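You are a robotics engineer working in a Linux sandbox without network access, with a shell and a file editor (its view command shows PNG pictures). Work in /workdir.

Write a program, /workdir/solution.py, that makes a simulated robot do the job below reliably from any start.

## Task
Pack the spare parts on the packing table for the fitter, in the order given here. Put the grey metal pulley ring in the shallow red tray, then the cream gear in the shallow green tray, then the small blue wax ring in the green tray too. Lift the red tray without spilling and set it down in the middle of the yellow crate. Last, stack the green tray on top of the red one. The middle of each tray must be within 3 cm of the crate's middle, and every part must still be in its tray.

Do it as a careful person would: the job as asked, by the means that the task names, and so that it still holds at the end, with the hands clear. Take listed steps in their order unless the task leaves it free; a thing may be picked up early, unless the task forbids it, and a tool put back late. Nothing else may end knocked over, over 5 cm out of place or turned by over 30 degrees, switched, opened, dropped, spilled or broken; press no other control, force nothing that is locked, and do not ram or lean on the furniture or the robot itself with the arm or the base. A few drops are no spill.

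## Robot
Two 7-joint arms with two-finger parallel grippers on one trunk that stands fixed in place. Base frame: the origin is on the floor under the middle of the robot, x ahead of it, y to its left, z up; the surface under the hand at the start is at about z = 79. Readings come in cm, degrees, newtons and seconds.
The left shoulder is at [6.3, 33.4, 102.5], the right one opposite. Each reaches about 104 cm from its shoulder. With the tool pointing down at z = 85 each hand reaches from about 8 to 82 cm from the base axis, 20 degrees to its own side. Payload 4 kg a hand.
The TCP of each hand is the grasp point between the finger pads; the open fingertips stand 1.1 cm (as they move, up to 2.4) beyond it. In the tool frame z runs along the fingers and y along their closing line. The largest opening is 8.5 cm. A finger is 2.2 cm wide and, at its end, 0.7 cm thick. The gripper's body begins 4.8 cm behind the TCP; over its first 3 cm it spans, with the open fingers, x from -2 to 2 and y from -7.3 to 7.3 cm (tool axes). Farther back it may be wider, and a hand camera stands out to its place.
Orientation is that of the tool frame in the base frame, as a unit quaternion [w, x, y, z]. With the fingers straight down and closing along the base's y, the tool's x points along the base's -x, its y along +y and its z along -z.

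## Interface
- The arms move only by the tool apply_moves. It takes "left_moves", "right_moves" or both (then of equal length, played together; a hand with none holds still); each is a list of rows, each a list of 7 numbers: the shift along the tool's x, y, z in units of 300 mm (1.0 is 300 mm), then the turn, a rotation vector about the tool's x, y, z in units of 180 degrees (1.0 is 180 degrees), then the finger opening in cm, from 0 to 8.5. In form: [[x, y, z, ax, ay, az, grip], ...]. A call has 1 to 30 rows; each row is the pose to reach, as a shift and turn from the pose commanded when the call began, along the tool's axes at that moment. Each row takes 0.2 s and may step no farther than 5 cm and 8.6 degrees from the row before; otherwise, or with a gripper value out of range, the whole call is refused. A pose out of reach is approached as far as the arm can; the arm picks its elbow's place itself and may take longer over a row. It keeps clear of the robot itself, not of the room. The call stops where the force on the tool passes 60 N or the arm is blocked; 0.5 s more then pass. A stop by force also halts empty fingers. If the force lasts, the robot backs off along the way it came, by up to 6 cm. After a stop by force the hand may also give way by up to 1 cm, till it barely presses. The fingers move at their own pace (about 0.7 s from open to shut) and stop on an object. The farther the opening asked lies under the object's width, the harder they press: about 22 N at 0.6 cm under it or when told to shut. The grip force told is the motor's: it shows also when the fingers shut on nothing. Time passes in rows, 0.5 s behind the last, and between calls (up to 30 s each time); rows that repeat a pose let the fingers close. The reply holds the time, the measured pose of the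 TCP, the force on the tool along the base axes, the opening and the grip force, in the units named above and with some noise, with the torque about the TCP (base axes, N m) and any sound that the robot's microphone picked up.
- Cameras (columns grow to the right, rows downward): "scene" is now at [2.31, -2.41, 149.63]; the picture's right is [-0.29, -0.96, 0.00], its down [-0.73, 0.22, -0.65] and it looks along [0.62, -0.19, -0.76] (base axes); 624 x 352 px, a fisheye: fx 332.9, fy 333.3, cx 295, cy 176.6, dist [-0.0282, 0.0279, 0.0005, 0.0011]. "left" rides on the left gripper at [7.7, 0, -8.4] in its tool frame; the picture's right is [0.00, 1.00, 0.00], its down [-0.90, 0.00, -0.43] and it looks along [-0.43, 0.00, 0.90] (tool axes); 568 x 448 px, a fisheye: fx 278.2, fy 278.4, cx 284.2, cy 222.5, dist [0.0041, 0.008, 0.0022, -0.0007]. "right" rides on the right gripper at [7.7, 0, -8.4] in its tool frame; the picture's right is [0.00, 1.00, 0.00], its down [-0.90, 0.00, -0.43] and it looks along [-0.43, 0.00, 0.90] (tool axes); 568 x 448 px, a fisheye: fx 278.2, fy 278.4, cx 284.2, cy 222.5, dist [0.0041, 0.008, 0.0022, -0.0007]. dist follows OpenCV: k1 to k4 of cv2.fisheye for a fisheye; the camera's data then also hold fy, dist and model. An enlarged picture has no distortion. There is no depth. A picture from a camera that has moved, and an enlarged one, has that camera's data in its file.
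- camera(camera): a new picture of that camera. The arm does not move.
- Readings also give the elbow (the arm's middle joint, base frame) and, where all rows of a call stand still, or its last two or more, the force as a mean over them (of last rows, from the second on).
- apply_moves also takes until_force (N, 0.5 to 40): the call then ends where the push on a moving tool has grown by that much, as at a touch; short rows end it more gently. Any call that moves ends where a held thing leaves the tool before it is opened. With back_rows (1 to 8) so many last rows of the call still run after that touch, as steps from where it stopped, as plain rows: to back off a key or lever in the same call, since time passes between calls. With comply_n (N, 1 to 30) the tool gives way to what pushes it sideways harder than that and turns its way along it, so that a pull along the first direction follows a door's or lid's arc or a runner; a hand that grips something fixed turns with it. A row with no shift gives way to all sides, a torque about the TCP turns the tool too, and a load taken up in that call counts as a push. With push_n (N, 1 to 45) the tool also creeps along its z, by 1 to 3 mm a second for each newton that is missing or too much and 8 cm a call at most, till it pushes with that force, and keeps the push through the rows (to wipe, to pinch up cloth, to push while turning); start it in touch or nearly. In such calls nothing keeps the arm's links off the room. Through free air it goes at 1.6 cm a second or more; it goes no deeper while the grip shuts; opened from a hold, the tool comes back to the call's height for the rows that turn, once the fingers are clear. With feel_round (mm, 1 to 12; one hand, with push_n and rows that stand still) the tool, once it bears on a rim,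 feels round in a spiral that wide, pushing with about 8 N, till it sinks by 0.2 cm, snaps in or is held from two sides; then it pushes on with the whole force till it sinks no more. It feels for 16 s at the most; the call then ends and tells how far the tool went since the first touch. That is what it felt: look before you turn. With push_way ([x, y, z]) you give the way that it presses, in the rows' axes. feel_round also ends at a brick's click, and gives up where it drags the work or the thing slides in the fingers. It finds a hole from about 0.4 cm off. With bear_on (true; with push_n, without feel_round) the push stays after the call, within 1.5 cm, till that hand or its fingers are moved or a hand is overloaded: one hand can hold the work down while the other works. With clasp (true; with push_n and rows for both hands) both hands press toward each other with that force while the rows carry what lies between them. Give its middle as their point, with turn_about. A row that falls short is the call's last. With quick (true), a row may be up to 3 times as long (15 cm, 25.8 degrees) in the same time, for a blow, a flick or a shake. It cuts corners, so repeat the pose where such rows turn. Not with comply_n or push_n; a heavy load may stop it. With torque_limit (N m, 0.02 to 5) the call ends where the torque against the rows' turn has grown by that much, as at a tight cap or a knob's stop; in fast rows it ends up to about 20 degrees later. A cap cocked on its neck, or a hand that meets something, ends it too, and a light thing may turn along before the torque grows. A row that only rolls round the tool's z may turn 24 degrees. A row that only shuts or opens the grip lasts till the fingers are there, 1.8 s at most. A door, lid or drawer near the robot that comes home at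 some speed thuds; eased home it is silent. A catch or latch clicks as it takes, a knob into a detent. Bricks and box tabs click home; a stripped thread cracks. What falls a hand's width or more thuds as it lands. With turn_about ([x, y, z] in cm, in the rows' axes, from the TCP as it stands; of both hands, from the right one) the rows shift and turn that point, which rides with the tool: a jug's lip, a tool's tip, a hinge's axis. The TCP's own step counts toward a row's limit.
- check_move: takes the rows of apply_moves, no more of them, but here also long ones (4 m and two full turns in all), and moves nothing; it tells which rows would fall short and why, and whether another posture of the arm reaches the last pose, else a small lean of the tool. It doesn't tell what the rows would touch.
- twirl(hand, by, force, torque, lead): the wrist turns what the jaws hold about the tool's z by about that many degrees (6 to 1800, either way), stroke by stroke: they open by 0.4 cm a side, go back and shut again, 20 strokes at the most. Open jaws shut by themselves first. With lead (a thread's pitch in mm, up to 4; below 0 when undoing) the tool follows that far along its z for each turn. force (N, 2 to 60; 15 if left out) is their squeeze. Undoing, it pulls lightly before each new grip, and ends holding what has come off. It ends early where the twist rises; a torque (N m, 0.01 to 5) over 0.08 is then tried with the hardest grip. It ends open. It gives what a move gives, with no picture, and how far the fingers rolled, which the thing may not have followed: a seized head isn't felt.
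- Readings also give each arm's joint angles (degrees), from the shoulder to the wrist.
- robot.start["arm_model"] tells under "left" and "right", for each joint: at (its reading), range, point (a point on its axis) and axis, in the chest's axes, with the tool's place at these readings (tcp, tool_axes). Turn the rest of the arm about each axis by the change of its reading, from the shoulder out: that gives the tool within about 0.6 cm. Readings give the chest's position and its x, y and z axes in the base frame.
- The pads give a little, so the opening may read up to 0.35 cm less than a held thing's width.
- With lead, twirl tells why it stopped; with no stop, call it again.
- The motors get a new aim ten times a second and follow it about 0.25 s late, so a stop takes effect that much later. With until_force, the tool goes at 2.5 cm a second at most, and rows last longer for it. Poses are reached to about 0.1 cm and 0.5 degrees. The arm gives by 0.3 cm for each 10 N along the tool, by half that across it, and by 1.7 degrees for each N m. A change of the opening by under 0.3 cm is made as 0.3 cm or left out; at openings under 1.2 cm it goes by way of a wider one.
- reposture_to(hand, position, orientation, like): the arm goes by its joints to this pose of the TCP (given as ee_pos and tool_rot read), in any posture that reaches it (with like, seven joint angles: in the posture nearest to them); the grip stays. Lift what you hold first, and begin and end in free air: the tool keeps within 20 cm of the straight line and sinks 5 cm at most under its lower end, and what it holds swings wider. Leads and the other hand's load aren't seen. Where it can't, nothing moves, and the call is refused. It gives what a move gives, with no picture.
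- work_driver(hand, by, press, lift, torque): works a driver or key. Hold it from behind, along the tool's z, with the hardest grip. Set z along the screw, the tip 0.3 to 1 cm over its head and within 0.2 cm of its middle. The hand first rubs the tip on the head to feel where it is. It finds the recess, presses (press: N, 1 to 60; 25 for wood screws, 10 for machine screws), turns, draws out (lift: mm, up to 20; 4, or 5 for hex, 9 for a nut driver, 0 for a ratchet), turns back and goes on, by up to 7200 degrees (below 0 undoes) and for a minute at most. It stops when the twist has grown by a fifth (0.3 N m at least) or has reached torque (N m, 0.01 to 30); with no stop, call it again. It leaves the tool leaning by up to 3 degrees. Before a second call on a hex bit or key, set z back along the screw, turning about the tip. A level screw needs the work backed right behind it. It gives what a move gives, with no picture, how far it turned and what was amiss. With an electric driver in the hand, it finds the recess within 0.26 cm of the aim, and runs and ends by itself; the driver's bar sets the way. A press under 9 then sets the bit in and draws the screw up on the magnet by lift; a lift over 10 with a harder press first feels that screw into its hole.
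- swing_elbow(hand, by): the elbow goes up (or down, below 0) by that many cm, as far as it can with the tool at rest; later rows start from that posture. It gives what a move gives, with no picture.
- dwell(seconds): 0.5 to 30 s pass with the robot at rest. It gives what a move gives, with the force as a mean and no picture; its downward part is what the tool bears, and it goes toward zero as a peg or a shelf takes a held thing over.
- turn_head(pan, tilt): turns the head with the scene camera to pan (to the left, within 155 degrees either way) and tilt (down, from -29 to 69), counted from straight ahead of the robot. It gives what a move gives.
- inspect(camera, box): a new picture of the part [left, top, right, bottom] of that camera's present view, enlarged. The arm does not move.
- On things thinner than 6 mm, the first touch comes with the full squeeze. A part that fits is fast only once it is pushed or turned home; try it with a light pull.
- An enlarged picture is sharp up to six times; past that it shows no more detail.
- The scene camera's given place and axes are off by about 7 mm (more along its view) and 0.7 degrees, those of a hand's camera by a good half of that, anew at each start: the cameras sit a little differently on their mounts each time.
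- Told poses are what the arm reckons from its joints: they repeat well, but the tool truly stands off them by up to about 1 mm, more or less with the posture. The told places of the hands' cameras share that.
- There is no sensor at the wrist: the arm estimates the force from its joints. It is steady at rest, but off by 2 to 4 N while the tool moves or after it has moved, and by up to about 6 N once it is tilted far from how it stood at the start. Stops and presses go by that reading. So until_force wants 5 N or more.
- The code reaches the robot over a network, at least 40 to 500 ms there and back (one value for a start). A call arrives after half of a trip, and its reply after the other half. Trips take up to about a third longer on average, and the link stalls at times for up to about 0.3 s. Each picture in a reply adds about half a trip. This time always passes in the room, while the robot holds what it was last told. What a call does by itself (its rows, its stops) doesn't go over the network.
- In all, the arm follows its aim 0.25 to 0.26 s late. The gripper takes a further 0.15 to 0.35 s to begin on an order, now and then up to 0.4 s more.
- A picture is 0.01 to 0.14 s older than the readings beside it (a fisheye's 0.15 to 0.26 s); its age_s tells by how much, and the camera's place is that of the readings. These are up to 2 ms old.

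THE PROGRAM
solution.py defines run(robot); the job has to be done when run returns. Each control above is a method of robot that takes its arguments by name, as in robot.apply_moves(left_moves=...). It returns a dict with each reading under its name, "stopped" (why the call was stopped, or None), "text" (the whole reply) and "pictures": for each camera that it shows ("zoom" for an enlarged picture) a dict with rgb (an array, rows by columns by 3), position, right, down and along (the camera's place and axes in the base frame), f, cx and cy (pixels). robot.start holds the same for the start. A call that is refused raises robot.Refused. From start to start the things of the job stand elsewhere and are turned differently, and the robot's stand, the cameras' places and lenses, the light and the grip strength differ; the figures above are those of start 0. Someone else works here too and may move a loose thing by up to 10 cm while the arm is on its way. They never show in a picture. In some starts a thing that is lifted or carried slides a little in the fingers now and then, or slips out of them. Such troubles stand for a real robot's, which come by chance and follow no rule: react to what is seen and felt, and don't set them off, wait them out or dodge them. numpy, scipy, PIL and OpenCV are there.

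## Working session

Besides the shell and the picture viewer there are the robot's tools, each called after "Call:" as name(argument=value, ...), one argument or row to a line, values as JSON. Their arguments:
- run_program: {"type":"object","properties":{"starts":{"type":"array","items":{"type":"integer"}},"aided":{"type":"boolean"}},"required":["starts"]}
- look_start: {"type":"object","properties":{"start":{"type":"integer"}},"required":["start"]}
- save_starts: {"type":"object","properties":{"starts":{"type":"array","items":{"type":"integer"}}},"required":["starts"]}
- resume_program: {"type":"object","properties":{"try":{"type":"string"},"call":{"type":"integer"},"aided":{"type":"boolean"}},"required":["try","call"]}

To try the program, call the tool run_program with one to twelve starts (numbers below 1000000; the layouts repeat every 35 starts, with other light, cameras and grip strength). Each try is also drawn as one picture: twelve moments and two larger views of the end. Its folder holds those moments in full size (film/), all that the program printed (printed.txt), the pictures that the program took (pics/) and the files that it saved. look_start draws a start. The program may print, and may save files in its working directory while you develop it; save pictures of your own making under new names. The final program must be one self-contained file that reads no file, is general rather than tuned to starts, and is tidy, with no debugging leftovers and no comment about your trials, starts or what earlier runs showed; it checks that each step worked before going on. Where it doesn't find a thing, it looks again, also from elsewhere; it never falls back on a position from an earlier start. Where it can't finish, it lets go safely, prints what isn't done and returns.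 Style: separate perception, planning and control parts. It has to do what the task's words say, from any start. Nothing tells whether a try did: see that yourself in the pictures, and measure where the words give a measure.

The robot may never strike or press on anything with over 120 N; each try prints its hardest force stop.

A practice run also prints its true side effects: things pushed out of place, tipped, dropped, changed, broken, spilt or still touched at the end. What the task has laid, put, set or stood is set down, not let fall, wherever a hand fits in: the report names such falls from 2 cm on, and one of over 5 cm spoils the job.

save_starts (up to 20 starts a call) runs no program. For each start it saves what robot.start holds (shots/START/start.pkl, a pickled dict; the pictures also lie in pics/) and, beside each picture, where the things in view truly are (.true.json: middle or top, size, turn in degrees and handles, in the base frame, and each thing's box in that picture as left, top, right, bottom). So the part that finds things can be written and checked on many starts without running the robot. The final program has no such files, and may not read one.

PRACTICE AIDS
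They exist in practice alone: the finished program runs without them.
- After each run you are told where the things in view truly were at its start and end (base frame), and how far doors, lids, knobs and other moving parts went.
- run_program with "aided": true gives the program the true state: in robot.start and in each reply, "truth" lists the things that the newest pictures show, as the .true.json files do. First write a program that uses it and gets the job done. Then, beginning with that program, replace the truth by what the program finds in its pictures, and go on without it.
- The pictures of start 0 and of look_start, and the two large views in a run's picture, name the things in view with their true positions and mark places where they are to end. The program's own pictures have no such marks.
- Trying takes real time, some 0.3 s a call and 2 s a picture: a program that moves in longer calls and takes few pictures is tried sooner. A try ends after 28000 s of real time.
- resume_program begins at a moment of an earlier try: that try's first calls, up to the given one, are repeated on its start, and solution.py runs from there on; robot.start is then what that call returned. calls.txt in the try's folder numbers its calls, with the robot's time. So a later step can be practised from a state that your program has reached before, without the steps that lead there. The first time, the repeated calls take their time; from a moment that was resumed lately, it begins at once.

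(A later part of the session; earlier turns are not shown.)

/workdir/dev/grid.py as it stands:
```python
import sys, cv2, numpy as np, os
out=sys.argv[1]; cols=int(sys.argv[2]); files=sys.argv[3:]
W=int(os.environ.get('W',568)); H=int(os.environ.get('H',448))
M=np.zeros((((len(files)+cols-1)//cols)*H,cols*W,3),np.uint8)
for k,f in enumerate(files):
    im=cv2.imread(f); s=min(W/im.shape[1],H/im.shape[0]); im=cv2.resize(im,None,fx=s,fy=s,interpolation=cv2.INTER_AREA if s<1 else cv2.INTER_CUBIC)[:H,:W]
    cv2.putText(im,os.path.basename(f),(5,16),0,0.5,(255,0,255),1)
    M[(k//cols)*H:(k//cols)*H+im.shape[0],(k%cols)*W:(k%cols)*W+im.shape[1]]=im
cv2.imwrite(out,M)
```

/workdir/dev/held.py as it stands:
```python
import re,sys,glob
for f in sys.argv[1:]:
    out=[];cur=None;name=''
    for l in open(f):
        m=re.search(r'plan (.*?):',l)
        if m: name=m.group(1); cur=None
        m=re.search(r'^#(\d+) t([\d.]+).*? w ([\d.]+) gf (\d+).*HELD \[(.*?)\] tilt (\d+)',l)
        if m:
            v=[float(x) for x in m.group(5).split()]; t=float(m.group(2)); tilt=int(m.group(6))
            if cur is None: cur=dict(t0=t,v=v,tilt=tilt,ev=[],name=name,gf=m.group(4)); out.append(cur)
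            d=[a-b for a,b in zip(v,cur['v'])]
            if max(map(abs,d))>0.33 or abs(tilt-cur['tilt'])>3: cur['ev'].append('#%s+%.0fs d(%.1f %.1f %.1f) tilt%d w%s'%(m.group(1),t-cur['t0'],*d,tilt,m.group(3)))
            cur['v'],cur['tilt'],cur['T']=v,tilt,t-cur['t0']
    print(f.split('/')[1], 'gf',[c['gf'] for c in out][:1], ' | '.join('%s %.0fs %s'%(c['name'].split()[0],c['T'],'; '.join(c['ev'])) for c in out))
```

Call:
run_program(
  starts=[1,32,5,10,12,14,15,16,17,18,19,20],
  aided=true,
)

```text
start 1: the program ran to its end; ended at 300 s after 139 calls; force stops 0; side effects: none; picture: runs/014_start1/film.png
truly, at the start (base frame, cm): bare pulley middle [51.8, 28.9, 80.0], turned -133.0 degrees; failed sample tray top [51.1, 53.0, 79.4], turned -90.0 degrees; nylon change gear middle [50.9, -37.0, 80.1], turned -152.0 degrees; passed sample tray top [57.2, -58.5, 79.4], turned -90.0 degrees; wax ring middle [58.3, -37.7, 79.8], turned 88.0 degrees; failed sample tray middle [51.1, 53.0, 80.7], turned -90.0 degrees; steamed yarn crate top [62.0, -6.0, 79.4], turned 167.0 degrees; passed sample tray middle [57.2, -58.5, 80.7], turned -90.0 degrees; steamed yarn crate middle [62.0, -6.0, 84.0], turned 167.0 degrees
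truly, at the end (base frame, cm): bare pulley middle [62.3, -6.2, 80.8], turned 166.0 degrees; failed sample tray top [62.4, -6.1, 79.8], turned 168.0 degrees; nylon change gear middle [64.4, -7.3, 84.4], turned -80.0 degrees; passed sample tray top [62.1, -6.0, 83.3], turned -12.0 degrees; wax ring middle [69.6, -7.5, 84.1], turned -160.0 degrees; failed sample tray middle [62.4, -6.1, 81.1], turned 168.0 degrees; steamed yarn crate top [62.0, -6.0, 79.4], turned 167.0 degrees; passed sample tray middle [62.1, -6.0, 84.6], turned -12.0 degrees
The pulley ring: something has been moved.

start 32: the program ran to its end; ended at 244 s after 138 calls; force stops 0; side effects: none; picture: runs/014_start32/film.png
truly, at the start (base frame, cm): bare pulley middle [58.0, 16.1, 80.0], turned -74.0 degrees; failed sample tray top [36.8, 26.1, 79.4], turned -90.0 degrees; nylon change gear middle [74.2, -70.6, 80.1], turned 44.0 degrees; passed sample tray top [54.4, -52.0, 79.4], turned -90.0 degrees; wax ring middle [33.2, -47.6, 79.8], turned 87.0 degrees; failed sample tray middle [36.8, 26.1, 80.7], turned -90.0 degrees; steamed yarn crate top [50.7, -18.9, 79.4], turned 0.0 degrees; passed sample tray middle [54.4, -52.0, 80.7], turned -90.0 degrees; steamed yarn crate middle [50.7, -18.9, 84.0], turned 0.0 degrees
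truly, at the end (base frame, cm): bare pulley middle [56.0, -18.9, 80.8], turned -150.0 degrees; failed sample tray top [50.4, -18.8, 79.8], turned -180.0 degrees; nylon change gear middle [53.2, -18.6, 84.4], turned 149.0 degrees; passed sample tray top [50.3, -18.8, 83.3], turned 0.0 degrees; wax ring middle [46.4, -18.7, 84.1], turned 162.0 degrees; failed sample tray middle [50.4, -18.8, 81.1], turned -180.0 degrees; steamed yarn crate top [50.7, -18.9, 79.4], turned 0.0 degrees; passed sample tray middle [50.3, -18.8, 84.6], turned 0.0 degrees

start 5: the program ran to its end; ended at 243 s after 132 calls; force stops 0; side effects: none; picture: runs/014_start5/film.png
truly, at the start (base frame, cm): bare pulley middle [85.6, 28.8, 80.0], turned 35.0 degrees; failed sample tray top [47.1, 43.7, 79.4], turned -90.0 degrees; nylon change gear middle [87.0, -40.3, 80.1], turned -66.0 degrees; passed sample tray top [55.9, -64.0, 79.4], turned -90.0 degrees; wax ring middle [59.3, -45.9, 79.8], turned -180.0 degrees; failed sample tray middle [47.1, 43.7, 80.7], turned -90.0 degrees; steamed yarn crate top [48.1, -12.7, 79.4], turned 10.0 degrees; passed sample tray middle [55.9, -64.0, 80.7], turned -90.0 degrees; steamed yarn crate middle [48.1, -12.7, 84.0], turned 10.0 degrees; cartridge fuse middle [73.0, 35.7, 79.5], turned -90.0 degrees
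truly, at the end (base frame, cm): bare pulley middle [47.9, -12.7, 80.8], turned -30.0 degrees; failed sample tray top [47.9, -12.6, 79.8], turned -170.0 degrees; nylon change gear middle [50.9, -12.1, 84.4], turned 4.0 degrees; passed sample tray top [47.9, -12.6, 83.3], turned 10.0 degrees; wax ring middle [44.1, -13.2, 84.1], turned -110.0 degrees; failed sample tray middle [47.9, -12.6, 81.1], turned -170.0 degrees; steamed yarn crate top [48.1, -12.7, 79.4], turned 10.0 degrees; passed sample tray middle [47.9, -12.6, 84.6], turned 10.0 degrees
The gear: something has been moved.

start 10: the program ran to its end; ended at 273 s after 144 calls; force stops 0; side effects: none; picture: runs/014_start10/film.png
truly, at the start (base frame, cm): bare pulley middle [60.2, 60.6, 80.0], turned 69.0 degrees; failed sample tray top [29.6, 46.5, 79.4], turned -90.0 degrees; nylon change gear middle [59.0, -37.7, 80.1], turned -106.0 degrees; passed sample tray top [42.2, -36.1, 79.4], turned -90.0 degrees; wax ring middle [31.0, -21.8, 79.8], turned 89.0 degrees; failed sample tray middle [29.6, 46.5, 80.7], turned -90.0 degrees; steamed yarn crate top [42.9, 15.3, 79.4], turned 179.0 degrees; passed sample tray middle [42.2, -36.1, 80.7], turned -90.0 degrees; steamed yarn crate middle [42.9, 15.3, 84.0], turned 179.0 degrees; cartridge fuse middle [63.0, 50.0, 79.5], turned -90.0 degrees; rust yarn ball middle [82.9, 8.5, 83.9]
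truly, at the end (base frame, cm): bare pulley middle [42.8, 15.2, 80.8], turned -112.0 degrees; failed sample tray top [42.9, 15.3, 79.8], turned 179.0 degrees; nylon change gear middle [46.0, 15.6, 84.4], turned -32.0 degrees; passed sample tray top [42.9, 15.4, 83.3], turned -1.0 degrees; wax ring middle [38.9, 15.5, 84.1], turned -167.0 degrees; failed sample tray middle [42.9, 15.3, 81.1], turned 179.0 degrees; steamed yarn crate top [42.9, 15.3, 79.4], turned 179.0 degrees; passed sample tray middle [42.9, 15.4, 84.6], turned -1.0 degrees; cartridge fuse middle [63.0, 50.0, 79.5], turned -90.0 degrees
The wax ring: something has been moved.

start 12: the program ran to its end; ended at 265 s after 134 calls; force stops 0; side effects: none; picture: runs/014_start12/film.png
truly, at the start (base frame, cm): bare pulley middle [84.9, 24.2, 80.0], turned -41.0 degrees; failed sample tray top [58.5, 40.9, 79.4], turned -90.0 degrees; nylon change gear middle [81.6, -36.8, 80.1], turned 41.0 degrees; passed sample tray top [50.3, -51.1, 79.4], turned -90.0 degrees; wax ring middle [35.3, -35.0, 79.8], turned 85.0 degrees; failed sample tray middle [58.5, 40.9, 80.7], turned -90.0 degrees; steamed yarn crate top [51.5, -9.3, 79.4], turned -160.0 degrees; passed sample tray middle [50.3, -51.1, 80.7], turned -90.0 degrees; steamed yarn crate middle [51.5, -9.3, 84.0], turned -160.0 degrees
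truly, at the end (base frame, cm): bare pulley middle [51.6, -9.6, 80.8], turned -69.0 degrees; failed sample tray top [51.6, -9.6, 79.8], turned -161.0 degrees; nylon change gear middle [54.6, -8.8, 84.4], turned 119.0 degrees; passed sample tray top [51.5, -9.6, 83.3], turned 19.0 degrees; wax ring middle [47.9, -10.9, 84.1], turned 90.0 degrees; failed sample tray middle [51.6, -9.6, 81.1], turned -161.0 degrees; steamed yarn crate top [51.5, -9.3, 79.4], turned -160.0 degrees; passed sample tray middle [51.5, -9.6, 84.6], turned 19.0 degrees

start 14: the program ran to its end; ended at 115 s after 52 calls; force stops 0; side effects: none; picture: runs/014_start14/film.png
truly, at the start (base frame, cm): bare pulley middle [83.3, 38.3, 80.0], turned -137.0 degrees; failed sample tray top [38.6, 54.7, 79.4], turned -90.0 degrees; nylon change gear middle [77.3, -13.9, 80.1], turned -102.0 degrees; passed sample tray top [52.4, -36.2, 79.4], turned -90.0 degrees; wax ring middle [29.9, -13.2, 79.8], turned 6.0 degrees; failed sample tray middle [38.6, 54.7, 80.7], turned -90.0 degrees; steamed yarn crate top [43.7, 11.2, 79.4], turned 169.0 degrees; passed sample tray middle [52.4, -36.2, 80.7], turned -90.0 degrees; steamed yarn crate middle [43.7, 11.2, 84.0], turned 169.0 degrees
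truly, at the end (base frame, cm): bare pulley middle [38.6, 54.7, 80.4], turned -123.0 degrees; failed sample tray top [38.6, 54.7, 79.4], turned -90.0 degrees; nylon change gear middle [77.3, -13.9, 80.1], turned -102.0 degrees; passed sample tray top [52.4, -36.2, 79.4], turned -90.0 degrees; wax ring middle [29.9, -13.2, 79.8], turned 6.0 degrees; failed sample tray middle [38.6, 54.7, 80.7], turned -90.0 degrees; steamed yarn crate top [43.7, 11.2, 79.4], turned 169.0 degrees; passed sample tray middle [52.4, -36.2, 80.7], turned -90.0 degrees; cartridge fuse middle [63.4, 47.0, 79.5], turned -90.0 degrees
The gear: there is no room to take it.
The gear: there is no room to take it.
The gear: there is no room to take it.
The gear: there is no room to take it.
The gear: there is no room to take it.
The gear: there is no room to take it.
The gear: there is no room to take it.
The gear: there is no room to take it.
Stopping: the gear could not be put in its place.
Not done: the gear is not in its place at the green tray.
Not done: the wax ring is not in its place at the green tray.
Not done: the red tray is not in its place at the yellow crate.
Not done: the green tray is not in its place at the red tray.

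start 15: the program ran to its end; ended at 350 s after 163 calls; force stops 0; side effects: none; picture: runs/014_start15/film.png
truly, at the start (base frame, cm): bare pulley middle [50.8, 28.6, 80.0], turned 168.0 degrees; failed sample tray top [34.2, 18.3, 79.4], turned -90.0 degrees; nylon change gear middle [56.4, -45.7, 80.1], turned -58.0 degrees; passed sample tray top [50.1, -70.5, 79.4], turned -90.0 degrees; wax ring middle [31.8, -49.4, 79.8], turned 8.0 degrees; failed sample tray middle [34.2, 18.3, 80.7], turned -90.0 degrees; steamed yarn crate top [44.5, -18.0, 79.4], turned 26.0 degrees; passed sample tray middle [50.1, -70.5, 80.7], turned -90.0 degrees; steamed yarn crate middle [44.5, -18.0, 84.0], turned 26.0 degrees
truly, at the end (base frame, cm): bare pulley middle [44.3, -18.1, 80.8], turned 88.0 degrees; failed sample tray top [44.2, -18.0, 79.8], turned -155.0 degrees; nylon change gear middle [41.6, -19.4, 84.4], turned 26.0 degrees; passed sample tray top [44.4, -18.1, 83.3], turned 24.0 degrees; wax ring middle [48.1, -16.5, 84.1], turned 99.0 degrees; failed sample tray middle [44.2, -18.0, 81.1], turned -155.0 degrees; steamed yarn crate top [44.5, -18.0, 79.4], turned 26.0 degrees; passed sample tray middle [44.4, -18.1, 84.6], turned 24.0 degrees; steamed yarn crate middle [44.5, -18.0, 84.0], turned 26.0 degrees
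The wax ring: it slipped out of the fingers.

start 16: the program ran to its end; ended at 278 s after 144 calls; force stops 0; side effects: none; picture: runs/014_start16/film.png
truly, at the start (base frame, cm): bare pulley middle [83.6, 36.5, 80.0], turned -27.0 degrees; failed sample tray top [31.4, 66.5, 79.4], turned -90.0 degrees; nylon change gear middle [53.0, -16.5, 80.1], turned -139.0 degrees; passed sample tray top [48.7, -38.0, 79.4], turned -90.0 degrees; wax ring middle [32.5, -27.9, 79.8], turned -82.0 degrees; failed sample tray middle [31.4, 66.5, 80.7], turned -90.0 degrees; steamed yarn crate top [44.8, 20.9, 79.4], turned -44.0 degrees; passed sample tray middle [48.7, -38.0, 80.7], turned -90.0 degrees
truly, at the end (base frame, cm): bare pulley middle [45.1, 21.5, 80.8], turned 26.0 degrees; failed sample tray top [44.9, 21.1, 79.8], turned -44.0 degrees; nylon change gear middle [42.7, 23.3, 84.4], turned -122.0 degrees; passed sample tray top [44.8, 21.1, 83.3], turned -44.0 degrees; wax ring middle [47.5, 18.4, 84.1], turned -87.0 degrees; failed sample tray middle [44.9, 21.1, 81.1], turned -44.0 degrees; steamed yarn crate top [44.8, 20.9, 79.4], turned -44.0 degrees; passed sample tray middle [44.8, 21.1, 84.6], turned -44.0 degrees; steamed yarn crate middle [44.8, 20.9, 84.0], turned -44.0 degrees; cartridge fuse middle [63.0, 52.8, 79.5], turned -90.0 degrees

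start 17: the program ran to its end; ended at 292 s after 148 calls; force stops 0; side effects: none; picture: runs/014_start17/film.png
truly, at the start (base frame, cm): bare pulley middle [61.3, 63.7, 80.0], turned 44.0 degrees; failed sample tray top [32.1, 57.3, 79.4], turned -90.0 degrees; nylon change gear middle [68.5, -34.2, 80.1], turned 11.0 degrees; passed sample tray top [51.7, -24.5, 79.4], turned -90.0 degrees; wax ring middle [26.7, -13.3, 79.8], turned -123.0 degrees; failed sample tray middle [32.1, 57.3, 80.7], turned -90.0 degrees; steamed yarn crate top [41.2, 13.2, 79.4], turned 85.0 degrees; passed sample tray middle [51.7, -24.5, 80.7], turned -90.0 degrees; steamed yarn crate middle [41.2, 13.2, 84.0], turned 85.0 degrees; cartridge fuse middle [63.0, 52.7, 79.5], turned -90.0 degrees
truly, at the end (base frame, cm): bare pulley middle [41.3, 13.0, 80.8], turned -50.0 degrees; failed sample tray top [41.2, 13.0, 79.8], turned -95.0 degrees; nylon change gear middle [41.3, 16.2, 84.4], turned 33.0 degrees; passed sample tray top [41.2, 13.1, 83.3], turned -95.0 degrees; wax ring middle [40.8, 9.3, 84.1], turned -143.0 degrees; failed sample tray middle [41.2, 13.0, 81.1], turned -95.0 degrees; steamed yarn crate top [41.2, 13.2, 79.4], turned 85.0 degrees; passed sample tray middle [41.2, 13.1, 84.6], turned -95.0 degrees; cartridge fuse middle [63.0, 52.7, 79.5], turned -90.0 degrees
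The gear: something has been moved.

start 18: the program ran to its end; ended at 325 s after 159 calls; force stops 0; side effects: none; picture: runs/014_start18/film.png
truly, at the start (base frame, cm): bare pulley middle [85.3, 48.5, 80.0], turned 168.0 degrees; failed sample tray top [47.4, 41.9, 79.4], turned -90.0 degrees; nylon change gear middle [80.8, -18.1, 80.1], turned -35.0 degrees; passed sample tray top [69.8, -45.5, 79.4], turned -90.0 degrees; wax ring middle [37.4, -12.2, 79.8], turned 10.0 degrees; failed sample tray middle [47.4, 41.9, 80.7], turned -90.0 degrees; steamed yarn crate top [58.6, 8.6, 79.4], turned -91.0 degrees; passed sample tray middle [69.8, -45.5, 80.7], turned -90.0 degrees
truly, at the end (base frame, cm): bare pulley middle [58.5, 8.6, 80.8], turned 107.0 degrees; failed sample tray top [58.6, 8.5, 79.8], turned -91.0 degrees; nylon change gear middle [58.5, 5.5, 84.4], turned -50.0 degrees; passed sample tray top [58.6, 8.7, 83.3], turned -90.0 degrees; wax ring middle [58.6, 12.6, 84.1], turned -48.0 degrees; failed sample tray middle [58.6, 8.5, 81.1], turned -91.0 degrees; steamed yarn crate top [58.6, 8.6, 79.4], turned -91.0 degrees; passed sample tray middle [58.6, 8.7, 84.6], turned -90.0 degrees

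start 19: the program ran to its end; ended at 254 s after 142 calls; force stops 0; side effects: none; picture: runs/014_start19/film.png
truly, at the start (base frame, cm): bare pulley middle [82.7, 39.0, 80.0], turned -180.0 degrees; failed sample tray top [49.1, 49.6, 79.4], turned -90.0 degrees; nylon change gear middle [67.0, -33.2, 80.1], turned 149.0 degrees; passed sample tray top [43.8, -40.7, 79.4], turned -90.0 degrees; wax ring middle [30.1, -25.6, 79.8], turned 134.0 degrees; failed sample tray middle [49.1, 49.6, 80.7], turned -90.0 degrees; steamed yarn crate top [50.3, 3.0, 79.4], turned 148.0 degrees; passed sample tray middle [43.8, -40.7, 80.7], turned -90.0 degrees; steamed yarn crate middle [50.3, 3.0, 84.0], turned 148.0 degrees
truly, at the end (base frame, cm): bare pulley middle [50.4, 3.1, 80.8], turned 28.0 degrees; failed sample tray top [50.4, 3.2, 79.8], turned 148.0 degrees; nylon change gear middle [53.0, 1.6, 84.4], turned -167.0 degrees; passed sample tray top [50.4, 3.2, 83.3], turned -31.0 degrees; wax ring middle [47.0, 5.2, 84.1], turned 147.0 degrees; failed sample tray middle [50.4, 3.2, 81.1], turned 148.0 degrees; steamed yarn crate top [50.3, 3.0, 79.4], turned 148.0 degrees; passed sample tray middle [50.4, 3.2, 84.6], turned -31.0 degrees

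start 20: the program ran to its end; ended at 249 s after 142 calls; force stops 0; side effects: none; picture: runs/014_start20/film.png
truly, at the start (base frame, cm): bare pulley middle [73.2, 45.8, 80.0], turned -9.0 degrees; failed sample tray top [49.1, 64.8, 79.4], turned -90.0 degrees; nylon change gear middle [50.8, -27.9, 80.1], turned 51.0 degrees; passed sample tray top [32.8, -34.0, 79.4], turned -90.0 degrees; wax ring middle [25.4, -11.8, 79.8], turned 129.0 degrees; failed sample tray middle [49.1, 64.8, 80.7], turned -90.0 degrees; steamed yarn crate top [41.4, 15.6, 79.4], turned -27.0 degrees; passed sample tray middle [32.8, -34.0, 80.7], turned -90.0 degrees; steamed yarn crate middle [41.4, 15.6, 84.0], turned -27.0 degrees
truly, at the end (base frame, cm): bare pulley middle [41.5, 15.6, 80.8], turned -141.0 degrees; failed sample tray top [41.5, 15.7, 79.8], turned 153.0 degrees; nylon change gear middle [44.2, 14.4, 84.4], turned 98.0 degrees; passed sample tray top [41.4, 15.7, 83.3], turned -27.0 degrees; wax ring middle [37.8, 17.4, 84.1], turned 133.0 degrees; failed sample tray middle [41.5, 15.7, 81.1], turned 153.0 degrees; steamed yarn crate top [41.4, 15.6, 79.4], turned -27.0 degrees; passed sample tray middle [41.4, 15.7, 84.6], turned -27.0 degrees; cartridge fuse middle [63.0, 56.8, 79.5], turned -90.0 degrees
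```

```bash
cd /workdir; python3 dev/held.py runs/014_*/dev.txt; cat dev/cmap.py; grep -A12 'spot gear by right' runs/014_start14/dev.txt | head -8 | cut -c1-200; python3 dev/cmap.py runs/014_start14/clutter.pkl; ls runs/014_start14/pics | tail -3; python3 dev/grid.py dev/o.png 2 $(ls runs/014_start14/pics/*right.png | tail -1) dev/cm.png
```

```text
014_start1 gf ['24'] pulley 6s  | gear 7s  | wax 6s  | red 33s  | green 41s #111+4s d(0.1 -0.5 0.6) tilt45 w1.69; #134+38s d(-0.1 3.3 -4.5) tilt8 w1.40; #135+41s d(-0.0 0.4 -1.5) tilt0 w1.22
014_start10 gf ['38'] pulley 6s  | gear 5s  | wax 5s  | red 31s  | green 38s 
014_start12 gf ['32'] pulley 5s  | gear 6s  | wax 6s  | red 26s  | green 34s 
014_start14 gf ['29'] pulley 7s 
014_start15 gf ['38'] pulley 7s  | gear 7s  | wax 1s  | wax 7s  | red 43s  | green 52s 
014_start16 gf ['36'] pulley 8s #31+8s d(0.0 0.0 0.1) tilt0 w7.64 | gear 6s  | wax 6s  | red 31s #93+27s d(0.0 0.0 -0.0) tilt6 w1.20 | green 42s 
014_start17 gf ['42'] pulley 6s  | gear 6s  | wax 6s  | red 32s  | green 40s 
014_start18 gf ['22'] pulley 6s  | gear 6s  | wax 6s  | red 47s  | green 54s 
014_start19 gf ['22'] pulley 5s  | gear 5s  | wax 5s  | red 31s  | green 34s 
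014_start20 gf ['36'] pulley 5s  | gear 5s  | wax 5s  | red 30s  | green 34s 
014_start32 gf ['37'] pulley 5s  | gear 5s  | wax 5s  | red 28s #90+21s d(0.0 0.7 1.0) tilt28 w1.65; #92+26s d(-0.1 -1.7 -2.9) tilt8 w1.41; #93+28s d(-0.0 -0.4 -1.4) tilt0 w1.23 | green 31s #107+3s d(0.0 -0.1 0.6) tilt1 w1.20
014_start5 gf ['33'] pulley 5s  | gear 5s  | wax 5s  | red 23s  | green 28s 
import pickle,numpy as np,cv2,sys
def cmap(f):
    C=pickle.load(open(f,'rb')); im=np.zeros((112,200,3),np.uint8)
    for x,y,z in sorted(C.tolist(),key=lambda c:c[2]):
        i,j=int(123-x),int(99-y); im[max(i-1,0):i+1,max(j-1,0):j+1]=cv2.applyColorMap(np.uint8([[(z-78)*20]]),cv2.COLORMAP_JET)[0,0]
    im=cv2.resize(im,None,fx=4,fy=4,interpolation=cv2.INTER_NEAREST)
    for x in range(20,121,20): im[(123-x)*4,::3]=160; cv2.putText(im,str(x),(2,(123-x)*4),0,.4,(255,255,255))
    for y in range(-80,81,20): im[::3,(99-y)*4]=160; cv2.putText(im,str(y),((99-y)*4,440),0,.4,(255,255,255))
    return im
if __name__=='__main__': cv2.imwrite('dev/cm.png',cmap(sys.argv[1]))
     spot gear by right: [ 77.21 -14.01  79.  ] h-0.0 tilt0.0 ERR [-0.09 -0.11  0.  ] truetilt 0 [0.91, 0.9, 0.91] cpu 0.1
!! The gear: there is no room to take it.
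#38 t93.4 R rows 3 -> [ 70.04 -15.94  96.58] h-165 tilt20 roll -16 (model -0) w 8.52 gf 0 F [-0.5, 0.9, 0.8]   q [  0  42 -30  69  26  55 -16] 
#39 camera {'camera': 'right'}
       sight green tray by right score 1.00 seen [8 9 0 6] range 42 ERR [-0.1  -0.04  0.05] yaw 0.1 truetilt 0
     spot gear by right: [ 77.19 -13.95  79.  ] h-0.0 tilt0.0 ERR [-0.11 -0.05  0.  ] truetilt 0 [0.9, 0.9, 0.91] cpu 0.1
!! The gear: there is no room to take it.
#40 t95.7 R rows 3 -> [ 69.95 -15.95  96.61] h-165 tilt19 roll -16 (model 0) w 8.52 gf 0 F [-0.7, -0.4, 0.3]   q [  0  42 -30  68  26  56 -16] 
064_right.png
066_right.json
066_right.png
```

View /workdir/dev/o.png

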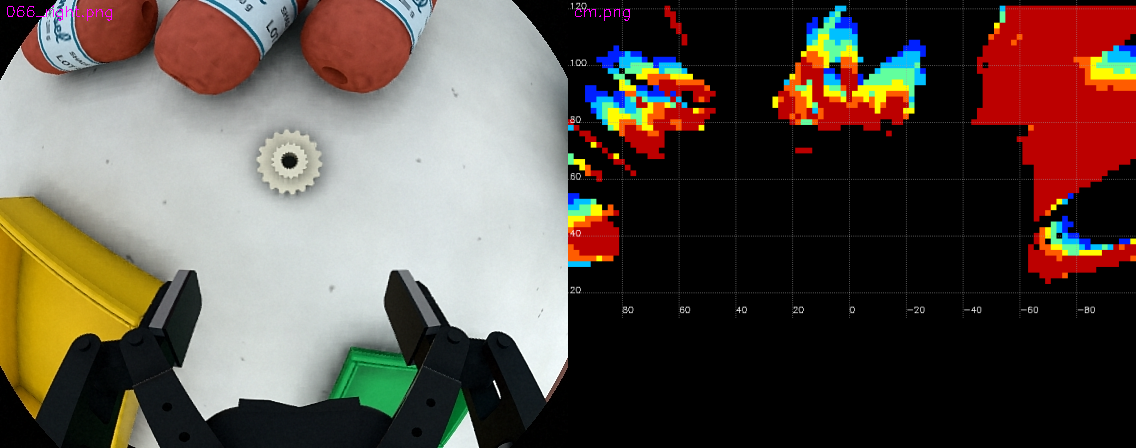

